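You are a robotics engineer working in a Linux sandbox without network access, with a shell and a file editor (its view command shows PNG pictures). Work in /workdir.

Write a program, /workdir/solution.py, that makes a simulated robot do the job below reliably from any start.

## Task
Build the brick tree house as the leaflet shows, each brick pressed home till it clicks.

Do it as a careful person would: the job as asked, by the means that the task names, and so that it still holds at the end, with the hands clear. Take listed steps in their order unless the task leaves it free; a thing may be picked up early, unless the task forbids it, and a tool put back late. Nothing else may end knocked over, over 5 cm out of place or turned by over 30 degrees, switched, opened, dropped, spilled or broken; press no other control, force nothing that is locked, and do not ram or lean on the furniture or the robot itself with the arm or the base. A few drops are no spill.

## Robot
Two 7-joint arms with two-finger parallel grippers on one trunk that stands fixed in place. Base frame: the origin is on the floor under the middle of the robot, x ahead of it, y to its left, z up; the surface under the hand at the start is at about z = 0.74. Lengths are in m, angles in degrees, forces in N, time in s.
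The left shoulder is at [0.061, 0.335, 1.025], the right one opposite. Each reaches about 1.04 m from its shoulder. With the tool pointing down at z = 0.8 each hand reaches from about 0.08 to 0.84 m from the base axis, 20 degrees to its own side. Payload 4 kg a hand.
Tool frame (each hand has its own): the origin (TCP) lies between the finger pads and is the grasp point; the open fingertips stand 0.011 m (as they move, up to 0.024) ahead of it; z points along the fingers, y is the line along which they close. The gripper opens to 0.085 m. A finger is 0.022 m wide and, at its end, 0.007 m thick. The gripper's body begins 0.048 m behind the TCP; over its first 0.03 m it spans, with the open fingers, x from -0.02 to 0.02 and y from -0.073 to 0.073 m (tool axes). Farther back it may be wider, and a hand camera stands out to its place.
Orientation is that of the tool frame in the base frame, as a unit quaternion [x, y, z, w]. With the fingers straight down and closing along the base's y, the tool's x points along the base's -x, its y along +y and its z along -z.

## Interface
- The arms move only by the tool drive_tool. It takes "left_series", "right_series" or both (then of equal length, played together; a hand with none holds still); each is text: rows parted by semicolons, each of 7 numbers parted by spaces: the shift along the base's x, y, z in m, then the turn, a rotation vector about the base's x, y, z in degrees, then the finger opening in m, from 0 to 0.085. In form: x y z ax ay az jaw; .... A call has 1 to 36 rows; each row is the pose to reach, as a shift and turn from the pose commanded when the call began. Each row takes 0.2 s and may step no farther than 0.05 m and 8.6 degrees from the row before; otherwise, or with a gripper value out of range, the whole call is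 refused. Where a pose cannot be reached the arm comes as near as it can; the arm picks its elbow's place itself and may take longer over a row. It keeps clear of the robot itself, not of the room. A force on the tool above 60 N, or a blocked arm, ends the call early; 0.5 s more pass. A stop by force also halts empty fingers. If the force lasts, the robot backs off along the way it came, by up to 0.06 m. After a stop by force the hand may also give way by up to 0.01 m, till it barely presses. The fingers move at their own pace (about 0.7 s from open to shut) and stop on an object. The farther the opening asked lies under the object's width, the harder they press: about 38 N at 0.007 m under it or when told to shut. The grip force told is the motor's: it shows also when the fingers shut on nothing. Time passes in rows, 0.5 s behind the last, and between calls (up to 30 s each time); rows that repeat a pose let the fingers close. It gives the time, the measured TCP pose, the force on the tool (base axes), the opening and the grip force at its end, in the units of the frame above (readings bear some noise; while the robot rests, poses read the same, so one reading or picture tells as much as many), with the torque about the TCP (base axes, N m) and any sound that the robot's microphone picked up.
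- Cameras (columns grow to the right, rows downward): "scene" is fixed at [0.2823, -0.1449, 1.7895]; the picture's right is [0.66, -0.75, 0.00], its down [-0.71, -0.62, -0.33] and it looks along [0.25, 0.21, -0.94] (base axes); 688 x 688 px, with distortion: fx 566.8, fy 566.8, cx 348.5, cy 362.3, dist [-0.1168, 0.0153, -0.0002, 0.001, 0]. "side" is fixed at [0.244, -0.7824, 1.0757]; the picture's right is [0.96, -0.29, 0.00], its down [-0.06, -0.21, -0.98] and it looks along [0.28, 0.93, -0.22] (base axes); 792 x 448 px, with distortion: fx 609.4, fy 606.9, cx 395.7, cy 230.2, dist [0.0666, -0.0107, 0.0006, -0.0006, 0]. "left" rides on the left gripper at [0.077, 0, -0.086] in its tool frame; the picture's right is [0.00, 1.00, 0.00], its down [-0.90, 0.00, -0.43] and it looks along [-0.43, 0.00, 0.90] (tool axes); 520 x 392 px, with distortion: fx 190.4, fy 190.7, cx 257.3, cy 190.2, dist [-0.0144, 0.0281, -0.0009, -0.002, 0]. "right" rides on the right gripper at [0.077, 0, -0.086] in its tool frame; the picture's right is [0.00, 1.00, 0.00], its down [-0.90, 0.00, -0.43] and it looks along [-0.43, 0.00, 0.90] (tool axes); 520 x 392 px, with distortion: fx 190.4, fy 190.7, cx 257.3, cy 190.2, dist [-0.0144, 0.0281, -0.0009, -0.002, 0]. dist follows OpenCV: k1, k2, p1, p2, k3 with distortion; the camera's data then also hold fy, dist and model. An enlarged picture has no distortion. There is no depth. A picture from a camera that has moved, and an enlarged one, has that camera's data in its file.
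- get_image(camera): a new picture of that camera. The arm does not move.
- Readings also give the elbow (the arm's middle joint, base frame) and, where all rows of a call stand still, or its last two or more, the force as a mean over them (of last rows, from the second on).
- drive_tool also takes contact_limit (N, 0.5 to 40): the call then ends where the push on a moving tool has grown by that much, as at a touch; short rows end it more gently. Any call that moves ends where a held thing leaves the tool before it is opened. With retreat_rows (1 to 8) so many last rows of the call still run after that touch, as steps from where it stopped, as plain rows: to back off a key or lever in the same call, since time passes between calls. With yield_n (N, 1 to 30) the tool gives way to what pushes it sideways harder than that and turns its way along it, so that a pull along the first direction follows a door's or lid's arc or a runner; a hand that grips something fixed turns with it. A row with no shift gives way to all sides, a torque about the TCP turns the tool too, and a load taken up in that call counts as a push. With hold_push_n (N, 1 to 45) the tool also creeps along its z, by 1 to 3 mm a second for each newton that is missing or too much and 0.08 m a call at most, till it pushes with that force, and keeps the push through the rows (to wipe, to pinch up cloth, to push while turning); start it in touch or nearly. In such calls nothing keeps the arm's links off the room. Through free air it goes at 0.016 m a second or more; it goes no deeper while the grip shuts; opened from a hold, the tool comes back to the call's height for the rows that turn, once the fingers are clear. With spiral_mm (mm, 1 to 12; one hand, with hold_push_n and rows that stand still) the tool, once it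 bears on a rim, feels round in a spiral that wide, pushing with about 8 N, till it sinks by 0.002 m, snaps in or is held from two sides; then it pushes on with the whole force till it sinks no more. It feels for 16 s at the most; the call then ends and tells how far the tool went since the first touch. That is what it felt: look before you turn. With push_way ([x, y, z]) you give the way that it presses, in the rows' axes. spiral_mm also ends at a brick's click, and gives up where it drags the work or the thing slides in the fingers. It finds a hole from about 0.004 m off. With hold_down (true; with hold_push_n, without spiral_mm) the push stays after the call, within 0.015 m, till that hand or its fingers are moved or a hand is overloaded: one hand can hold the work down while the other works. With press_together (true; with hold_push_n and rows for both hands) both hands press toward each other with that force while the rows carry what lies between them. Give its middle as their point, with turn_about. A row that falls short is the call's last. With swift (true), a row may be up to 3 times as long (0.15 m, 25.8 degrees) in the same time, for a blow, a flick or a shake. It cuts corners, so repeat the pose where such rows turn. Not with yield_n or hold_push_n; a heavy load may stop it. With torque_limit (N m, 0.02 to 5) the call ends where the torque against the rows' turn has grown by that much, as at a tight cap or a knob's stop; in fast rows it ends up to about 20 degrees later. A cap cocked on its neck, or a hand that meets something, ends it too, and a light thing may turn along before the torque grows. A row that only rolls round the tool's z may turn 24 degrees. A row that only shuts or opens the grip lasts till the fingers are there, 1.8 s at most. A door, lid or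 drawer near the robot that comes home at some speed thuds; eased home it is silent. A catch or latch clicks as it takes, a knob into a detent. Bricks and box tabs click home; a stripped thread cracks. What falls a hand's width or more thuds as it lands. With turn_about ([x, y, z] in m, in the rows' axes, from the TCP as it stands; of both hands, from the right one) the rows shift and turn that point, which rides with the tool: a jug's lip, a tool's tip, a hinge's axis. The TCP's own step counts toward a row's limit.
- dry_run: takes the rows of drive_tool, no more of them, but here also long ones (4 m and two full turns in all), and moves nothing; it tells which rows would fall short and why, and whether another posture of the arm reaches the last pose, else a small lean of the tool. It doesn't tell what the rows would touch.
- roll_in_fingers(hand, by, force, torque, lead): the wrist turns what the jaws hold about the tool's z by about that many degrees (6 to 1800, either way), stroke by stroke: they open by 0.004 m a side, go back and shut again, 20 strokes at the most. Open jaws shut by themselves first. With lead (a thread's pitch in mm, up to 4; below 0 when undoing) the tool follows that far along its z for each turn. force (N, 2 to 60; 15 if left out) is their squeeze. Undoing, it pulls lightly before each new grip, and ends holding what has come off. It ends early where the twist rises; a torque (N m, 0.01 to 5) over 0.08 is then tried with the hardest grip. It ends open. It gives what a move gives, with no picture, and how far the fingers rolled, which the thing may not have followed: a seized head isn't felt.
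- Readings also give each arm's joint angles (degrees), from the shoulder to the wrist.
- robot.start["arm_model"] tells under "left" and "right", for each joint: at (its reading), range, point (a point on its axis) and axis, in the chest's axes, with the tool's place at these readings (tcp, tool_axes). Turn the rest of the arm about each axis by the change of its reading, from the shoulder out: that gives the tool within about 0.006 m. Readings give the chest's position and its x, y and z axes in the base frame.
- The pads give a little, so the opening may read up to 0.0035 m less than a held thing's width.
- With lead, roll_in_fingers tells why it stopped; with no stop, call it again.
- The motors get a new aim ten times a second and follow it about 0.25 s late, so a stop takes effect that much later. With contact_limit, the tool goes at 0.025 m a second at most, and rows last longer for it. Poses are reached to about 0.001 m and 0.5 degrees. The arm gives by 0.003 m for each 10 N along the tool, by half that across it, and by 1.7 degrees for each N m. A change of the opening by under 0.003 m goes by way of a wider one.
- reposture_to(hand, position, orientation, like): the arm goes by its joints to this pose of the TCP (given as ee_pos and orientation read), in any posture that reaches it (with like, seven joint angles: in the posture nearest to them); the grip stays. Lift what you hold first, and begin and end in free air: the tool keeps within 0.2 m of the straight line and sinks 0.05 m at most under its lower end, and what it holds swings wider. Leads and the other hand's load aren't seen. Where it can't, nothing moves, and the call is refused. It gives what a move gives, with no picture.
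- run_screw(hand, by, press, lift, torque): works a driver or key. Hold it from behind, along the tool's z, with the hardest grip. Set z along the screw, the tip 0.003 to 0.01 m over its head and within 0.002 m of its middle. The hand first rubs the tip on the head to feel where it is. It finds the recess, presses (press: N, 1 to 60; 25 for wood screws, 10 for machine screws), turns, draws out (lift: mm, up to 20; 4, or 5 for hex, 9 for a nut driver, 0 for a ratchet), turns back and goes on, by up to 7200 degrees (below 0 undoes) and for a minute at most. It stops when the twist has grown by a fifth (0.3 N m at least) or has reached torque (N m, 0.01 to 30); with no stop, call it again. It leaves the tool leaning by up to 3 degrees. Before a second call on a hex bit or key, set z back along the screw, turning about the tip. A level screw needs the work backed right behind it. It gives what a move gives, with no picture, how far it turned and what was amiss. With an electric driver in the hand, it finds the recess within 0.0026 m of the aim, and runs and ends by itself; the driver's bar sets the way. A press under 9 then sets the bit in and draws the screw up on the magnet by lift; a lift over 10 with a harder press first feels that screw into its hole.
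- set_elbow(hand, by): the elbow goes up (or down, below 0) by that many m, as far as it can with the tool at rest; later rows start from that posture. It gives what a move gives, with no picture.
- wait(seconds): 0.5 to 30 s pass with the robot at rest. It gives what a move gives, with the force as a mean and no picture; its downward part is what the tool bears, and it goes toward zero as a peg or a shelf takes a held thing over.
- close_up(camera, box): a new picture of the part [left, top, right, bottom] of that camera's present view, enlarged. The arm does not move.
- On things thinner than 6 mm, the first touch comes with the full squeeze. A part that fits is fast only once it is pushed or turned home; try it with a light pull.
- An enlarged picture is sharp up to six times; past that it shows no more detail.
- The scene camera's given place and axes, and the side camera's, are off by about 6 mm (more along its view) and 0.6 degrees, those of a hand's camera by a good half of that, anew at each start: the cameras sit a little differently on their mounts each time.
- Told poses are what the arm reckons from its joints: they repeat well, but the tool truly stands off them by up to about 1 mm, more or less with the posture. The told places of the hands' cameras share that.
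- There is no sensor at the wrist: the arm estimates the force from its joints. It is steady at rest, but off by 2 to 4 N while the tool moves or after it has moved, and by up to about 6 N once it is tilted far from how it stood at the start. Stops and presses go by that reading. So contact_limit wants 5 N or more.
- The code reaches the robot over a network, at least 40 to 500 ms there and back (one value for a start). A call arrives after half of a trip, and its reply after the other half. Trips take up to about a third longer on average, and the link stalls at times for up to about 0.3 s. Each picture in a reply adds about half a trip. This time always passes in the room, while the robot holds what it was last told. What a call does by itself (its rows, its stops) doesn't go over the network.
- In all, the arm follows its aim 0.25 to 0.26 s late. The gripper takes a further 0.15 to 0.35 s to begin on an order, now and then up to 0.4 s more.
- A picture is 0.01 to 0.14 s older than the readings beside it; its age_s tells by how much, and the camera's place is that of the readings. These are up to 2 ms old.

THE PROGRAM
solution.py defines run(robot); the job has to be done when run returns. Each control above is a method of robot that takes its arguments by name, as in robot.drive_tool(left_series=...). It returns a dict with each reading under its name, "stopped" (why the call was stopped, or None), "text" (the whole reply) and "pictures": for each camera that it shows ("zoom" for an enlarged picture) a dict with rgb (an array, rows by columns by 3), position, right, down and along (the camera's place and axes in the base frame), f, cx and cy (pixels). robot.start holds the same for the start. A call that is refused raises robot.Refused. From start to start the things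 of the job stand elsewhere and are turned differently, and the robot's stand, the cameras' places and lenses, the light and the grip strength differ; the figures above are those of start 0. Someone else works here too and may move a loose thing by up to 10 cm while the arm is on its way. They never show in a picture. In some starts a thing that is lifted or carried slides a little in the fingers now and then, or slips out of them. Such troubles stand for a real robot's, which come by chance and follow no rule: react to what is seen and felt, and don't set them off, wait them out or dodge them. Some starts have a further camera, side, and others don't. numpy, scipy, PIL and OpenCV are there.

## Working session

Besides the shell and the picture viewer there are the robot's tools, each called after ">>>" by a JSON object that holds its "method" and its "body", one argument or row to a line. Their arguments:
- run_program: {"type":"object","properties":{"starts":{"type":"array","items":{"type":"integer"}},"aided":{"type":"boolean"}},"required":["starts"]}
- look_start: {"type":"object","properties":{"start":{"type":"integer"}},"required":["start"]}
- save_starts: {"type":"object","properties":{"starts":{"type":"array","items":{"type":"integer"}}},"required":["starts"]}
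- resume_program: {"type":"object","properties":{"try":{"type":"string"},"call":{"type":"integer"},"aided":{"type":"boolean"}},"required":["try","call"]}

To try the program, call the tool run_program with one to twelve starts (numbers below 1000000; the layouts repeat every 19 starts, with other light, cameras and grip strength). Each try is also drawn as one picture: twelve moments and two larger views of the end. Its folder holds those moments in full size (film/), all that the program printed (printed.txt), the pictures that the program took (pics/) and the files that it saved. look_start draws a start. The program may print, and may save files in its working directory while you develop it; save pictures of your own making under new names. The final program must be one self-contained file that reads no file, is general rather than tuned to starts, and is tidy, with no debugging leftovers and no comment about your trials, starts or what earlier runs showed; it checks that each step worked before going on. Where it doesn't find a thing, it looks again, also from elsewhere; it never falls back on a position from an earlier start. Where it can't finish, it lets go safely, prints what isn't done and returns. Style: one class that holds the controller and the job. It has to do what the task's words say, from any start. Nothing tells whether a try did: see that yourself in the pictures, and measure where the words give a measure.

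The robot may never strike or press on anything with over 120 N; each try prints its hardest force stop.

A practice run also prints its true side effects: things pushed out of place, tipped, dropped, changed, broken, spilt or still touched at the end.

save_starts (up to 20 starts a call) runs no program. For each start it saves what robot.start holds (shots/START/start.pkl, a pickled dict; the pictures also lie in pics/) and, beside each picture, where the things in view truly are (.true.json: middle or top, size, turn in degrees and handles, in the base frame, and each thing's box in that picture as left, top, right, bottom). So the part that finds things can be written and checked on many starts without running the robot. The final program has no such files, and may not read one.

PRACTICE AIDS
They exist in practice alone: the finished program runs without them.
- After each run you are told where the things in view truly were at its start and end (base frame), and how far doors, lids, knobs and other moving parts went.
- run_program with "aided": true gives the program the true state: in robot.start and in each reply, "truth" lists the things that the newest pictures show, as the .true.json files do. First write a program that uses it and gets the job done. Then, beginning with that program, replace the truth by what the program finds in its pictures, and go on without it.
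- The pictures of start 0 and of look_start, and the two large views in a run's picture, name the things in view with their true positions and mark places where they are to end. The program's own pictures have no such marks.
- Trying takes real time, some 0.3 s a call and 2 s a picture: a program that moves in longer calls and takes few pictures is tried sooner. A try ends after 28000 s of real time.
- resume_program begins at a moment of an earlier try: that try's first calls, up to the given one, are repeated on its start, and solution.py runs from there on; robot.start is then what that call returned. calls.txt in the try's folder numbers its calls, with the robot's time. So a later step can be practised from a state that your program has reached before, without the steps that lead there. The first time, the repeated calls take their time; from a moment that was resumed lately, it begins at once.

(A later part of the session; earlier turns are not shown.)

>>> {"method": "run_program", "body": {
  "starts": [125265,749859,311851,109982,156379,813522,264063,255045,872138,517705,413337,364655]
}}

```text
start 125265: the program ran to its end; ended at 1002 s after 610 calls; force stops 0; side effects: none; picture: runs/034_start125265/film.png
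truly, at the start (base frame, m): green base plate middle [0.713, 0.066, 0.756], turned 14.0 degrees; brown two-by-two brick middle [0.689, 0.329, 0.763], turned -119.0 degrees; brown two-by-two brick middle [0.771, 0.47, 0.763], turned 153.0 degrees; brown two-by-two brick middle [0.663, -0.312, 0.763], turned -129.0 degrees; brown two-by-two brick middle [0.687, 0.435, 0.763], turned -48.0 degrees; orange two-by-eight building plate middle [0.805, -0.066, 0.756], turned 18.0 degrees; red two-by-four brick middle [0.651, -0.171, 0.763], turned -88.0 degrees; brown two-by-two brick middle [0.525, 0.195, 0.763], turned -95.0 degrees; yellow two-by-two brick middle [0.711, 0.172, 0.763], turned -169.0 degrees; red two-by-two brick middle [0.471, 0.049, 0.758], turned -140.0 degrees; brown two-by-two brick middle [0.531, 0.064, 0.763], turned 117.0 degrees; blue two-by-two sloped brick middle [0.773, 0.253, 0.763], turned -12.0 degrees; blue two-by-two sloped brick middle [0.464, -0.116, 0.757], turned -114.0 degrees; green two-by-six brick middle [0.513, 0.387, 0.763], turned 1.0 degrees; light green two-by-four brick middle [0.728, -0.2, 0.763], turned 29.0 degrees; green two-by-two brick middle [0.504, -0.185, 0.763], turned 27.0 degrees
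truly, at the end (base frame, m): green base plate middle [0.58, -0.031, 0.756], turned 14.0 degrees; brown two-by-two brick middle [0.627, -0.019, 0.769], turned -76.0 degrees; brown two-by-two brick middle [0.627, -0.019, 0.833], turned 104.0 degrees; brown two-by-two brick middle [0.627, -0.019, 0.788], turned -166.0 degrees; brown two-by-two brick middle [0.533, -0.042, 0.788], turned -76.0 degrees; orange two-by-eight building plate middle [0.58, -0.031, 0.801], turned 14.0 degrees; red two-by-four brick middle [0.549, -0.038, 0.814], turned -166.0 degrees; brown two-by-two brick middle [0.533, -0.042, 0.769], turned -76.0 degrees; yellow two-by-two brick middle [0.533, -0.042, 0.833], turned -166.0 degrees; red two-by-two brick middle [0.565, -0.035, 0.833], turned 104.0 degrees; brown two-by-two brick middle [0.627, -0.019, 0.814], turned 104.0 degrees; blue two-by-two sloped brick middle [0.533, -0.042, 0.852], turned -166.0 degrees; blue two-by-two sloped brick middle [0.565, -0.035, 0.852], turned 14.0 degrees; green two-by-six brick middle [0.627, -0.019, 0.852], turned 14.0 degrees; light green two-by-four brick middle [0.627, -0.019, 0.872], turned 14.0 degrees; green two-by-two brick middle [0.627, -0.019, 0.891], turned 14.0 degrees
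Trying again: the orange 2x8 is not between the fingers.
Trying again: the light green 2x4 doesn't stand in its place.
The tree house is built, and every part has clicked home.
real 1457 cpu 89 sim 1002 pics 91 calls 610

start 749859: the program ran to its end; ended at 816 s after 587 calls; force stops 0; side effects: none; picture: runs/034_start749859/film.png
truly, at the start (base frame, m): green base plate middle [0.724, 0.251, 0.756], turned 8.0 degrees; brown two-by-two brick middle [0.454, 0.305, 0.757], turned -124.0 degrees; brown two-by-two brick middle [0.557, 0.648, 0.763], turned 5.0 degrees; brown two-by-two brick middle [0.784, 0.057, 0.763], turned 83.0 degrees; brown two-by-two brick middle [0.651, 0.56, 0.763], turned 177.0 degrees; orange two-by-eight building plate middle [0.626, 0.101, 0.756], turned 86.0 degrees; red two-by-four brick middle [0.507, 0.004, 0.763], turned 132.0 degrees; brown two-by-two brick middle [0.559, 0.223, 0.763], turned 122.0 degrees; yellow two-by-two brick middle [0.717, 0.454, 0.763], turned 77.0 degrees; red two-by-two brick middle [0.487, 0.133, 0.763], turned 35.0 degrees; brown two-by-two brick middle [0.546, 0.307, 0.763], turned 46.0 degrees; blue two-by-two sloped brick middle [0.57, 0.467, 0.763], turned -159.0 degrees; blue two-by-two sloped brick middle [0.554, -0.089, 0.763], turned -64.0 degrees; green two-by-six brick middle [0.513, 0.398, 0.763], turned 101.0 degrees; light green two-by-four brick middle [0.627, -0.157, 0.763], turned -10.0 degrees; green two-by-two brick middle [0.783, -0.077, 0.763], turned 27.0 degrees
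truly, at the end (base frame, m): green base plate middle [0.665, 0.271, 0.756], turned 41.0 degrees; brown two-by-two brick middle [0.701, 0.302, 0.833], turned -49.0 degrees; brown two-by-two brick middle [0.701, 0.302, 0.788], turned 41.0 degrees; brown two-by-two brick middle [0.701, 0.302, 0.814], turned 131.0 degrees; brown two-by-two brick middle [0.628, 0.24, 0.769], turned -139.0 degrees; orange two-by-eight building plate middle [0.665, 0.271, 0.801], turned -139.0 degrees; red two-by-four brick middle [0.64, 0.25, 0.814], turned -139.0 degrees; brown two-by-two brick middle [0.628, 0.24, 0.788], turned -139.0 degrees; yellow two-by-two brick middle [0.628, 0.24, 0.833], turned 131.0 degrees; red two-by-two brick middle [0.653, 0.261, 0.833], turned 131.0 degrees; brown two-by-two brick middle [0.701, 0.302, 0.769], turned -139.0 degrees; blue two-by-two sloped brick middle [0.628, 0.24, 0.852], turned -139.0 degrees; blue two-by-two sloped brick middle [0.653, 0.261, 0.852], turned 41.0 degrees; green two-by-six brick middle [0.701, 0.302, 0.852], turned -139.0 degrees; light green two-by-four brick middle [0.701, 0.302, 0.872], turned 41.0 degrees; green two-by-two brick middle [0.701, 0.303, 0.891], turned 131.0 degrees
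Trying again: the brown 2x2 is not between the fingers.
Trying again: the base plate is not in sight.
The tree house is built, and every part has clicked home.
real 1255 cpu 115 sim 816 pics 96 calls 587

start 311851: the program ran to its end; ended at 931 s after 556 calls; force stops 0; side effects: none; picture: runs/034_start311851/film.png
truly, at the start (base frame, m): green base plate middle [0.516, 0.204, 0.756], turned -34.0 degrees; brown two-by-two brick middle [0.521, 0.353, 0.763], turned -30.0 degrees; brown two-by-two brick middle [0.532, 0.598, 0.763], turned 23.0 degrees; brown two-by-two brick middle [0.764, 0.218, 0.763], turned -107.0 degrees; brown two-by-two brick middle [0.513, 0.534, 0.763], turned 150.0 degrees; orange two-by-eight building plate middle [0.601, -0.161, 0.756], turned -113.0 degrees; red two-by-four brick middle [0.672, 0.151, 0.763], turned 113.0 degrees; brown two-by-two brick middle [0.768, 0.515, 0.763], turned -67.0 degrees; yellow two-by-two brick middle [0.708, 0.339, 0.763], turned 111.0 degrees; red two-by-two brick middle [0.483, 0.041, 0.763], turned -163.0 degrees; brown two-by-two brick middle [0.769, 0.664, 0.763], turned 9.0 degrees; blue two-by-two sloped brick middle [0.532, 0.67, 0.763], turned 2.0 degrees; blue two-by-two sloped brick middle [0.662, 0.012, 0.763], turned 138.0 degrees; green two-by-six brick middle [0.616, 0.613, 0.763], turned -55.0 degrees; light green two-by-four brick middle [0.797, -0.091, 0.763], turned 89.0 degrees; green two-by-two brick middle [0.69, -0.186, 0.763], turned -74.0 degrees
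truly, at the end (base frame, m): green base plate middle [0.58, 0.205, 0.756], turned -34.0 degrees; brown two-by-two brick middle [0.62, 0.178, 0.769], turned -33.0 degrees; brown two-by-two brick middle [0.62, 0.178, 0.788], turned -33.0 degrees; brown two-by-two brick middle [0.54, 0.231, 0.788], turned -124.0 degrees; brown two-by-two brick middle [0.54, 0.231, 0.769], turned 57.0 degrees; orange two-by-eight building plate middle [0.58, 0.205, 0.801], turned -34.0 degrees; red two-by-four brick middle [0.607, 0.187, 0.814], turned 146.0 degrees; brown two-by-two brick middle [0.54, 0.231, 0.814], turned -124.0 degrees; yellow two-by-two brick middle [0.62, 0.178, 0.833], turned 56.0 degrees; red two-by-two brick middle [0.593, 0.196, 0.833], turned -124.0 degrees; brown two-by-two brick middle [0.54, 0.231, 0.833], turned -34.0 degrees; blue two-by-two sloped brick middle [0.62, 0.178, 0.852], turned -33.0 degrees; blue two-by-two sloped brick middle [0.593, 0.196, 0.852], turned 146.0 degrees; green two-by-six brick middle [0.54, 0.231, 0.852], turned -33.0 degrees; light green two-by-four brick middle [0.54, 0.231, 0.872], turned 147.0 degrees; green two-by-two brick middle [0.54, 0.231, 0.891], turned -33.0 degrees
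Trying again: the brown 2x2 is not between the fingers.
The tree house is built, and every part has clicked home.
real 1294 cpu 89 sim 931 pics 87 calls 556

start 109982: the program ran to its end; ended at 729 s after 515 calls; force stops 0; side effects: none; picture: runs/034_start109982/film.png
truly, at the start (base frame, m): green base plate middle [0.536, 0.155, 0.756], turned -123.0 degrees; brown two-by-two brick middle [0.502, 0.518, 0.763], turned -9.0 degrees; brown two-by-two brick middle [0.494, 0.427, 0.763], turned 119.0 degrees; brown two-by-two brick middle [0.813, -0.068, 0.763], turned -150.0 degrees; brown two-by-two brick middle [0.691, 0.348, 0.763], turned -23.0 degrees; orange two-by-eight building plate middle [0.634, -0.275, 0.756], turned -165.0 degrees; red two-by-four brick middle [0.604, -0.113, 0.763], turned 160.0 degrees; brown two-by-two brick middle [0.522, 0.366, 0.763], turned 124.0 degrees; yellow two-by-two brick middle [0.649, 0.499, 0.763], turned -19.0 degrees; red two-by-two brick middle [0.578, -0.202, 0.763], turned -63.0 degrees; brown two-by-two brick middle [0.707, 0.235, 0.763], turned 112.0 degrees; blue two-by-two sloped brick middle [0.791, 0.31, 0.763], turned -74.0 degrees; blue two-by-two sloped brick middle [0.461, -0.064, 0.752], turned 117.0 degrees; green two-by-six brick middle [0.819, 0.179, 0.763], turned -105.0 degrees; light green two-by-four brick middle [0.791, -0.154, 0.763], turned -169.0 degrees; green two-by-two brick middle [0.738, 0.099, 0.763], turned -165.0 degrees
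truly, at the end (base frame, m): green base plate middle [0.589, 0.146, 0.756], turned -121.0 degrees; brown two-by-two brick middle [0.614, 0.187, 0.769], turned 59.0 degrees; brown two-by-two brick middle [0.614, 0.187, 0.788], turned 149.0 degrees; brown two-by-two brick middle [0.614, 0.187, 0.833], turned -121.0 degrees; brown two-by-two brick middle [0.564, 0.105, 0.769], turned -121.0 degrees; orange two-by-eight building plate middle [0.589, 0.146, 0.801], turned -121.0 degrees; red two-by-four brick middle [0.572, 0.119, 0.814], turned -121.0 degrees; brown two-by-two brick middle [0.564, 0.105, 0.788], turned 59.0 degrees; yellow two-by-two brick middle [0.564, 0.105, 0.833], turned -121.0 degrees; red two-by-two brick middle [0.58, 0.132, 0.833], turned -31.0 degrees; brown two-by-two brick middle [0.614, 0.187, 0.814], turned 149.0 degrees; blue two-by-two sloped brick middle [0.58, 0.133, 0.852], turned 59.0 degrees; blue two-by-two sloped brick middle [0.564, 0.105, 0.852], turned -121.0 degrees; green two-by-six brick middle [0.614, 0.187, 0.852], turned 59.0 degrees; light green two-by-four brick middle [0.614, 0.187, 0.871], turned -121.0 degrees; green two-by-two brick middle [0.613, 0.187, 0.891], turned -121.0 degrees
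The tree house is built, and every part has clicked home.
real 1091 cpu 95 sim 729 pics 85 calls 515

start 156379: the program ran to its end; ended at 698 s after 526 calls; force stops 0; side effects: none; picture: runs/034_start156379/film.png
truly, at the start (base frame, m): green base plate middle [0.458, 0.05, 0.753], turned 80.0 degrees; brown two-by-two brick middle [0.74, 0.469, 0.763], turned 111.0 degrees; brown two-by-two brick middle [0.681, 0.293, 0.763], turned -106.0 degrees; brown two-by-two brick middle [0.463, -0.092, 0.752], turned 73.0 degrees; brown two-by-two brick middle [0.714, 0.091, 0.763], turned -60.0 degrees; orange two-by-eight building plate middle [0.785, -0.201, 0.756], turned 29.0 degrees; red two-by-four brick middle [0.719, 0.201, 0.763], turned 71.0 degrees; brown two-by-two brick middle [0.789, 0.179, 0.763], turned 78.0 degrees; yellow two-by-two brick middle [0.577, 0.243, 0.763], turned -80.0 degrees; red two-by-two brick middle [0.562, 0.044, 0.763], turned 90.0 degrees; brown two-by-two brick middle [0.487, 0.333, 0.763], turned -4.0 degrees; blue two-by-two sloped brick middle [0.803, 0.501, 0.763], turned -120.0 degrees; blue two-by-two sloped brick middle [0.628, -0.269, 0.763], turned 117.0 degrees; green two-by-six brick middle [0.645, 0.524, 0.763], turned -8.0 degrees; light green two-by-four brick middle [0.596, -0.02, 0.763], turned -87.0 degrees; green two-by-two brick middle [0.598, 0.13, 0.763], turned 62.0 degrees
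truly, at the end (base frame, m): green base plate middle [0.556, 0.018, 0.756], turned 77.0 degrees; brown two-by-two brick middle [0.546, -0.029, 0.788], turned -13.0 degrees; brown two-by-two brick middle [0.546, -0.029, 0.769], turned 167.0 degrees; brown two-by-two brick middle [0.567, 0.065, 0.814], turned 77.0 degrees; brown two-by-two brick middle [0.567, 0.065, 0.788], turned -103.0 degrees; orange two-by-eight building plate middle [0.556, 0.018, 0.801], turned 77.0 degrees; red two-by-four brick middle [0.549, -0.014, 0.814], turned 78.0 degrees; brown two-by-two brick middle [0.567, 0.065, 0.833], turned -13.0 degrees; yellow two-by-two brick middle [0.546, -0.029, 0.833], turned -102.0 degrees; red two-by-two brick middle [0.553, 0.002, 0.833], turned 78.0 degrees; brown two-by-two brick middle [0.567, 0.065, 0.769], turned -103.0 degrees; blue two-by-two sloped brick middle [0.553, 0.002, 0.852], turned 78.0 degrees; blue two-by-two sloped brick middle [0.546, -0.029, 0.852], turned -102.0 degrees; green two-by-six brick middle [0.567, 0.065, 0.852], turned -103.0 degrees; light green two-by-four brick middle [0.567, 0.065, 0.872], turned -103.0 degrees; green two-by-two brick middle [0.567, 0.065, 0.891], turned -13.0 degrees
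The tree house is built, and every part has clicked home.
real 1042 cpu 91 sim 698 pics 81 calls 526

start 813522: the program ran to its end; ended at 832 s after 548 calls; force stops 0; side effects: none; picture: runs/034_start813522/film.png
truly, at the start (base frame, m): green base plate middle [0.707, 0.233, 0.756], turned 6.0 degrees; brown two-by-two brick middle [0.499, 0.383, 0.763], turned -157.0 degrees; brown two-by-two brick middle [0.487, 0.183, 0.763], turned -40.0 degrees; brown two-by-two brick middle [0.524, -0.186, 0.763], turned 43.0 degrees; brown two-by-two brick middle [0.68, 0.338, 0.763], turned 154.0 degrees; orange two-by-eight building plate middle [0.624, -0.259, 0.756], turned -166.0 degrees; red two-by-four brick middle [0.476, 0.005, 0.763], turned 51.0 degrees; brown two-by-two brick middle [0.741, 0.562, 0.763], turned -177.0 degrees; yellow two-by-two brick middle [0.545, 0.442, 0.763], turned -95.0 degrees; red two-by-two brick middle [0.74, 0.13, 0.763], turned 15.0 degrees; brown two-by-two brick middle [0.669, 0.541, 0.763], turned 48.0 degrees; blue two-by-two sloped brick middle [0.641, 0.399, 0.763], turned 0.0 degrees; blue two-by-two sloped brick middle [0.458, 0.101, 0.757], turned 88.0 degrees; green two-by-six brick middle [0.533, 0.301, 0.763], turned 55.0 degrees; light green two-by-four brick middle [0.586, 0.089, 0.763], turned -92.0 degrees; green two-by-two brick middle [0.779, -0.13, 0.763], turned 130.0 degrees
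truly, at the end (base frame, m): green base plate middle [0.653, 0.233, 0.756], turned 6.0 degrees; brown two-by-two brick middle [0.605, 0.228, 0.788], turned -174.0 degrees; brown two-by-two brick middle [0.605, 0.228, 0.769], turned 6.0 degrees; brown two-by-two brick middle [0.7, 0.238, 0.788], turned 96.0 degrees; brown two-by-two brick middle [0.7, 0.238, 0.814], turned -174.0 degrees; orange two-by-eight building plate middle [0.653, 0.233, 0.801], turned -173.0 degrees; red two-by-four brick middle [0.621, 0.229, 0.814], turned -173.0 degrees; brown two-by-two brick middle [0.7, 0.238, 0.833], turned 96.0 degrees; yellow two-by-two brick middle [0.605, 0.228, 0.833], turned -83.0 degrees; red two-by-two brick middle [0.637, 0.231, 0.833], turned 7.0 degrees; brown two-by-two brick middle [0.7, 0.238, 0.769], turned 6.0 degrees; blue two-by-two sloped brick middle [0.605, 0.228, 0.852], turned -173.0 degrees; blue two-by-two sloped brick middle [0.637, 0.231, 0.852], turned 7.0 degrees; green two-by-six brick middle [0.7, 0.239, 0.852], turned 7.0 degrees; light green two-by-four brick middle [0.7, 0.239, 0.872], turned 6.0 degrees; green two-by-two brick middle [0.7, 0.239, 0.891], turned -174.0 degrees
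The tree house is built, and every part has clicked home.
real 1237 cpu 89 sim 832 pics 84 calls 548

start 264063: the program ran to its end; ended at 779 s after 567 calls; force stops 0; side effects: none; picture: runs/034_start264063/film.png
truly, at the start (base frame, m): green base plate middle [0.54, 0.252, 0.756], turned 4.0 degrees; brown two-by-two brick middle [0.733, 0.566, 0.763], turned -52.0 degrees; brown two-by-two brick middle [0.748, 0.258, 0.763], turned -56.0 degrees; brown two-by-two brick middle [0.704, -0.243, 0.763], turned -16.0 degrees; brown two-by-two brick middle [0.829, 0.206, 0.763], turned 75.0 degrees; orange two-by-eight building plate middle [0.617, -0.264, 0.756], turned -97.0 degrees; red two-by-four brick middle [0.477, -0.036, 0.761], turned -50.0 degrees; brown two-by-two brick middle [0.461, 0.115, 0.752], turned 5.0 degrees; yellow two-by-two brick middle [0.713, 0.353, 0.763], turned -13.0 degrees; red two-by-two brick middle [0.765, -0.064, 0.763], turned 96.0 degrees; brown two-by-two brick middle [0.566, 0.54, 0.763], turned -101.0 degrees; blue two-by-two sloped brick middle [0.493, 0.369, 0.763], turned -120.0 degrees; blue two-by-two sloped brick middle [0.684, -0.16, 0.763], turned 161.0 degrees; green two-by-six brick middle [0.734, 0.088, 0.763], turned -34.0 degrees; light green two-by-four brick middle [0.542, 0.098, 0.763], turned 126.0 degrees; green two-by-two brick middle [0.617, 0.027, 0.763], turned -28.0 degrees
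truly, at the end (base frame, m): green base plate middle [0.586, 0.246, 0.756], turned 6.0 degrees; brown two-by-two brick middle [0.634, 0.251, 0.788], turned -84.0 degrees; brown two-by-two brick middle [0.538, 0.241, 0.788], turned -84.0 degrees; brown two-by-two brick middle [0.634, 0.251, 0.833], turned 96.0 degrees; brown two-by-two brick middle [0.634, 0.251, 0.814], turned 96.0 degrees; orange two-by-eight building plate middle [0.586, 0.246, 0.801], turned 6.0 degrees; red two-by-four brick middle [0.554, 0.243, 0.814], turned 6.0 degrees; brown two-by-two brick middle [0.634, 0.251, 0.769], turned 6.0 degrees; yellow two-by-two brick middle [0.538, 0.241, 0.833], turned 6.0 degrees; red two-by-two brick middle [0.57, 0.244, 0.833], turned -174.0 degrees; brown two-by-two brick middle [0.538, 0.241, 0.769], turned 96.0 degrees; blue two-by-two sloped brick middle [0.538, 0.241, 0.852], turned -174.0 degrees; blue two-by-two sloped brick middle [0.57, 0.244, 0.852], turned 6.0 degrees; green two-by-six brick middle [0.634, 0.251, 0.852], turned 6.0 degrees; light green two-by-four brick middle [0.634, 0.251, 0.872], turned -174.0 degrees; green two-by-two brick middle [0.634, 0.251, 0.891], turned 6.0 degrees
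The tree house is built, and every part has clicked home.
real 1169 cpu 94 sim 779 pics 90 calls 567

start 255045: the program ran to its end; ended at 805 s after 577 calls; force stops 0; side effects: none; picture: runs/034_start255045/film.png
truly, at the start (base frame, m): green base plate middle [0.634, 0.162, 0.756], turned -175.0 degrees; brown two-by-two brick middle [0.472, 0.34, 0.759], turned -55.0 degrees; brown two-by-two brick middle [0.621, 0.582, 0.763], turned 106.0 degrees; brown two-by-two brick middle [0.753, -0.178, 0.763], turned -30.0 degrees; brown two-by-two brick middle [0.833, 0.189, 0.763], turned -82.0 degrees; orange two-by-eight building plate middle [0.545, -0.194, 0.756], turned 103.0 degrees; red two-by-four brick middle [0.673, -0.189, 0.763], turned -166.0 degrees; brown two-by-two brick middle [0.463, 0.191, 0.752], turned -7.0 degrees; yellow two-by-two brick middle [0.472, 0.25, 0.759], turned 118.0 degrees; red two-by-two brick middle [0.713, -0.022, 0.763], turned -159.0 degrees; brown two-by-two brick middle [0.543, 0.322, 0.763], turned 64.0 degrees; blue two-by-two sloped brick middle [0.698, 0.529, 0.763], turned -71.0 degrees; blue two-by-two sloped brick middle [0.723, -0.277, 0.763], turned -50.0 degrees; green two-by-six brick middle [0.49, 0.415, 0.763], turned 147.0 degrees; light green two-by-four brick middle [0.785, 0.068, 0.763], turned -158.0 degrees; green two-by-two brick middle [0.668, 0.253, 0.763], turned 122.0 degrees
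truly, at the end (base frame, m): green base plate middle [0.642, 0.161, 0.756], turned -176.0 degrees; brown two-by-two brick middle [0.69, 0.164, 0.814], turned -86.0 degrees; brown two-by-two brick middle [0.69, 0.164, 0.769], turned -176.0 degrees; brown two-by-two brick middle [0.69, 0.164, 0.833], turned 4.0 degrees; brown two-by-two brick middle [0.69, 0.164, 0.788], turned -86.0 degrees; orange two-by-eight building plate middle [0.642, 0.161, 0.801], turned -176.0 degrees; red two-by-four brick middle [0.61, 0.159, 0.814], turned -176.0 degrees; brown two-by-two brick middle [0.594, 0.158, 0.788], turned -176.0 degrees; yellow two-by-two brick middle [0.594, 0.158, 0.833], turned 4.0 degrees; red two-by-two brick middle [0.626, 0.16, 0.833], turned -86.0 degrees; brown two-by-two brick middle [0.594, 0.158, 0.769], turned 94.0 degrees; blue two-by-two sloped brick middle [0.594, 0.158, 0.852], turned -176.0 degrees; blue two-by-two sloped brick middle [0.626, 0.16, 0.852], turned 4.0 degrees; green two-by-six brick middle [0.69, 0.164, 0.852], turned -176.0 degrees; light green two-by-four brick middle [0.69, 0.164, 0.872], turned -176.0 degrees; green two-by-two brick middle [0.69, 0.164, 0.891], turned 94.0 degrees
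Trying again: the brown 2x2 is not between the fingers.
The tree house is built, and every part has clicked home.
real 1236 cpu 102 sim 805 pics 90 calls 577

start 872138: the program ran to its end; ended at 637 s after 481 calls; force stops 0; side effects: none; picture: runs/034_start872138/film.png
truly, at the start (base frame, m): green base plate middle [0.593, 0.019, 0.756], turned -95.0 degrees; brown two-by-two brick middle [0.615, 0.409, 0.763], turned -118.0 degrees; brown two-by-two brick middle [0.521, 0.395, 0.763], turned 26.0 degrees; brown two-by-two brick middle [0.683, -0.064, 0.763], turned -110.0 degrees; brown two-by-two brick middle [0.784, 0.284, 0.763], turned 0.0 degrees; orange two-by-eight building plate middle [0.746, 0.138, 0.756], turned 82.0 degrees; red two-by-four brick middle [0.758, -0.038, 0.763], turned -17.0 degrees; brown two-by-two brick middle [0.826, 0.34, 0.763], turned -21.0 degrees; yellow two-by-two brick middle [0.527, 0.175, 0.763], turned -106.0 degrees; red two-by-two brick middle [0.462, -0.192, 0.752], turned -148.0 degrees; brown two-by-two brick middle [0.462, 0.322, 0.752], turned 13.0 degrees; blue two-by-two sloped brick middle [0.597, 0.162, 0.763], turned -147.0 degrees; blue two-by-two sloped brick middle [0.467, 0.022, 0.757], turned -90.0 degrees; green two-by-six brick middle [0.741, 0.029, 0.763], turned -10.0 degrees; light green two-by-four brick middle [0.569, -0.19, 0.763], turned -140.0 degrees; green two-by-two brick middle [0.491, -0.055, 0.763], turned 63.0 degrees
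truly, at the end (base frame, m): green base plate middle [0.593, 0.015, 0.756], turned -95.0 degrees; brown two-by-two brick middle [0.597, 0.063, 0.769], turned 175.0 degrees; brown two-by-two brick middle [0.589, -0.033, 0.788], turned -95.0 degrees; brown two-by-two brick middle [0.589, -0.033, 0.769], turned -5.0 degrees; brown two-by-two brick middle [0.597, 0.063, 0.814], turned -95.0 degrees; orange two-by-eight building plate middle [0.593, 0.015, 0.801], turned 85.0 degrees; red two-by-four brick middle [0.591, -0.017, 0.814], turned 85.0 degrees; brown two-by-two brick middle [0.597, 0.063, 0.833], turned -95.0 degrees; yellow two-by-two brick middle [0.589, -0.033, 0.833], turned 175.0 degrees; red two-by-two brick middle [0.592, -0.001, 0.833], turned 175.0 degrees; brown two-by-two brick middle [0.597, 0.063, 0.788], turned -95.0 degrees; blue two-by-two sloped brick middle [0.589, -0.033, 0.852], turned -95.0 degrees; blue two-by-two sloped brick middle [0.592, -0.001, 0.852], turned 85.0 degrees; green two-by-six brick middle [0.597, 0.063, 0.852], turned -95.0 degrees; light green two-by-four brick middle [0.597, 0.063, 0.872], turned -95.0 degrees; green two-by-two brick middle [0.597, 0.063, 0.891], turned -5.0 degrees
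The tree house is built, and every part has clicked home.
real 998 cpu 73 sim 637 pics 78 calls 481

start 517705: the program ran to its end; ended at 865 s after 560 calls; force stops 0; side effects: none; picture: runs/034_start517705/film.png
truly, at the start (base frame, m): green base plate middle [0.843, 0.024, 0.755], turned -137.0 degrees; brown two-by-two brick middle [0.469, 0.312, 0.758], turned -126.0 degrees; brown two-by-two brick middle [0.664, 0.574, 0.763], turned -114.0 degrees; brown two-by-two brick middle [0.704, 0.063, 0.763], turned 126.0 degrees; brown two-by-two brick middle [0.761, 0.222, 0.763], turned 26.0 degrees; orange two-by-eight building plate middle [0.718, -0.155, 0.756], turned -154.0 degrees; red two-by-four brick middle [0.497, 0.171, 0.763], turned -147.0 degrees; brown two-by-two brick middle [0.632, 0.16, 0.763], turned 89.0 degrees; yellow two-by-two brick middle [0.533, 0.534, 0.763], turned 83.0 degrees; red two-by-two brick middle [0.611, -0.235, 0.763], turned -107.0 degrees; brown two-by-two brick middle [0.492, 0.448, 0.763], turned 81.0 degrees; blue two-by-two sloped brick middle [0.588, 0.228, 0.763], turned 155.0 degrees; blue two-by-two sloped brick middle [0.595, -0.162, 0.763], turned 83.0 degrees; green two-by-six brick middle [0.797, 0.574, 0.763], turned -98.0 degrees; light green two-by-four brick middle [0.61, 0.099, 0.763], turned 85.0 degrees; green two-by-two brick middle [0.487, -0.152, 0.763], turned 114.0 degrees
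truly, at the end (base frame, m): green base plate middle [0.595, 0.03, 0.756], turned -140.0 degrees; brown two-by-two brick middle [0.632, 0.061, 0.833], turned -140.0 degrees; brown two-by-two brick middle [0.632, 0.061, 0.788], turned -140.0 degrees; brown two-by-two brick middle [0.632, 0.061, 0.769], turned -140.0 degrees; brown two-by-two brick middle [0.632, 0.061, 0.814], turned 40.0 degrees; orange two-by-eight building plate middle [0.595, 0.03, 0.801], turned -140.0 degrees; red two-by-four brick middle [0.57, 0.01, 0.814], turned -140.0 degrees; brown two-by-two brick middle [0.558, 0.0, 0.788], turned -140.0 degrees; yellow two-by-two brick middle [0.558, 0.0, 0.833], turned 130.0 degrees; red two-by-two brick middle [0.583, 0.02, 0.833], turned -140.0 degrees; brown two-by-two brick middle [0.558, 0.0, 0.769], turned 130.0 degrees; blue two-by-two sloped brick middle [0.558, 0.0, 0.852], turned -140.0 degrees; blue two-by-two sloped brick middle [0.583, 0.02, 0.852], turned 39.0 degrees; green two-by-six brick middle [0.632, 0.061, 0.852], turned 40.0 degrees; light green two-by-four brick middle [0.632, 0.061, 0.872], turned 40.0 degrees; green two-by-two brick middle [0.632, 0.061, 0.891], turned -140.0 degrees
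The tree house is built, and every part has clicked home.
real 1285 cpu 102 sim 864 pics 90 calls 560

start 413337: the program ran to its end; ended at 746 s after 556 calls; force stops 0; side effects: none; picture: runs/034_start413337/film.png
truly, at the start (base frame, m): green base plate middle [0.723, 0.095, 0.756], turned 162.0 degrees; brown two-by-two brick middle [0.509, 0.059, 0.763], turned -15.0 degrees; brown two-by-two brick middle [0.55, 0.437, 0.763], turned -167.0 degrees; brown two-by-two brick middle [0.614, -0.037, 0.763], turned -175.0 degrees; brown two-by-two brick middle [0.569, 0.299, 0.763], turned 72.0 degrees; orange two-by-eight building plate middle [0.801, -0.14, 0.756], turned -134.0 degrees; red two-by-four brick middle [0.473, 0.206, 0.76], turned 33.0 degrees; brown two-by-two brick middle [0.702, 0.293, 0.763], turned 89.0 degrees; yellow two-by-two brick middle [0.58, 0.077, 0.763], turned -15.0 degrees; red two-by-two brick middle [0.634, -0.144, 0.763], turned 175.0 degrees; brown two-by-two brick middle [0.61, 0.453, 0.763], turned -51.0 degrees; blue two-by-two sloped brick middle [0.561, 0.188, 0.763], turned -21.0 degrees; blue two-by-two sloped brick middle [0.581, -0.229, 0.763], turned 61.0 degrees; green two-by-six brick middle [0.779, 0.479, 0.763], turned -1.0 degrees; light green two-by-four brick middle [0.494, -0.068, 0.763], turned 13.0 degrees; green two-by-two brick middle [0.51, -0.169, 0.763], turned 101.0 degrees
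truly, at the end (base frame, m): green base plate middle [0.635, 0.146, 0.756], turned 161.0 degrees; brown two-by-two brick middle [0.589, 0.161, 0.769], turned -19.0 degrees; brown two-by-two brick middle [0.589, 0.161, 0.788], turned 161.0 degrees; brown two-by-two brick middle [0.589, 0.161, 0.814], turned -109.0 degrees; brown two-by-two brick middle [0.68, 0.13, 0.788], turned 71.0 degrees; orange two-by-eight building plate middle [0.635, 0.146, 0.801], turned 161.0 degrees; red two-by-four brick middle [0.665, 0.135, 0.814], turned 161.0 degrees; brown two-by-two brick middle [0.68, 0.13, 0.769], turned 71.0 degrees; yellow two-by-two brick middle [0.68, 0.13, 0.833], turned -19.0 degrees; red two-by-two brick middle [0.65, 0.14, 0.833], turned 161.0 degrees; brown two-by-two brick middle [0.59, 0.161, 0.833], turned -19.0 degrees; blue two-by-two sloped brick middle [0.65, 0.14, 0.852], turned 161.0 degrees; blue two-by-two sloped brick middle [0.68, 0.13, 0.852], turned -19.0 degrees; green two-by-six brick middle [0.59, 0.161, 0.852], turned -19.0 degrees; light green two-by-four brick middle [0.59, 0.161, 0.872], turned -19.0 degrees; green two-by-two brick middle [0.59, 0.161, 0.891], turned 161.0 degrees
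The tree house is built, and every part has clicked home.
real 1133 cpu 98 sim 746 pics 92 calls 556

start 364655: the program ran to its end; ended at 975 s after 581 calls; force stops 0; side effects: none; picture: runs/034_start364655/film.png
truly, at the start (base frame, m): green base plate middle [0.686, 0.196, 0.756], turned 97.0 degrees; brown two-by-two brick middle [0.63, 0.541, 0.763], turned 16.0 degrees; brown two-by-two brick middle [0.557, 0.578, 0.763], turned -101.0 degrees; brown two-by-two brick middle [0.651, -0.224, 0.763], turned 24.0 degrees; brown two-by-two brick middle [0.808, 0.178, 0.763], turned -146.0 degrees; orange two-by-eight building plate middle [0.764, 0.003, 0.756], turned -72.0 degrees; red two-by-four brick middle [0.685, -0.146, 0.763], turned 105.0 degrees; brown two-by-two brick middle [0.751, 0.472, 0.763], turned -166.0 degrees; yellow two-by-two brick middle [0.543, 0.207, 0.763], turned 72.0 degrees; red two-by-two brick middle [0.468, -0.027, 0.756], turned -115.0 degrees; brown two-by-two brick middle [0.581, 0.326, 0.763], turned 110.0 degrees; blue two-by-two sloped brick middle [0.478, 0.496, 0.759], turned -37.0 degrees; blue two-by-two sloped brick middle [0.829, 0.112, 0.763], turned 92.0 degrees; green two-by-six brick middle [0.523, 0.418, 0.763], turned 179.0 degrees; light green two-by-four brick middle [0.757, -0.257, 0.763], turned -122.0 degrees; green two-by-two brick middle [0.58, -0.036, 0.763], turned -94.0 degrees
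truly, at the end (base frame, m): green base plate middle [0.688, 0.194, 0.756], turned 97.0 degrees; brown two-by-two brick middle [0.694, 0.146, 0.769], turned -83.0 degrees; brown two-by-two brick middle [0.694, 0.146, 0.788], turned 97.0 degrees; brown two-by-two brick middle [0.682, 0.241, 0.833], turned 7.0 degrees; brown two-by-two brick middle [0.682, 0.241, 0.814], turned -173.0 degrees; orange two-by-eight building plate middle [0.688, 0.193, 0.801], turned -83.0 degrees; red two-by-four brick middle [0.692, 0.162, 0.814], turned 97.0 degrees; brown two-by-two brick middle [0.682, 0.241, 0.788], turned 97.0 degrees; yellow two-by-two brick middle [0.694, 0.146, 0.833], turned 7.0 degrees; red two-by-two brick middle [0.69, 0.178, 0.833], turned -172.0 degrees; brown two-by-two brick middle [0.682, 0.241, 0.769], turned 97.0 degrees; blue two-by-two sloped brick middle [0.69, 0.178, 0.852], turned 98.0 degrees; blue two-by-two sloped brick middle [0.695, 0.146, 0.852], turned -83.0 degrees; green two-by-six brick middle [0.682, 0.241, 0.852], turned 97.0 degrees; light green two-by-four brick middle [0.682, 0.241, 0.872], turned -83.0 degrees; green two-by-two brick middle [0.682, 0.241, 0.891], turned -173.0 degrees
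Trying again: the blue slope is not between the fingers.
The tree house is built, and every part has clicked home.
real 1374 cpu 103 sim 975 pics 88 calls 581
```

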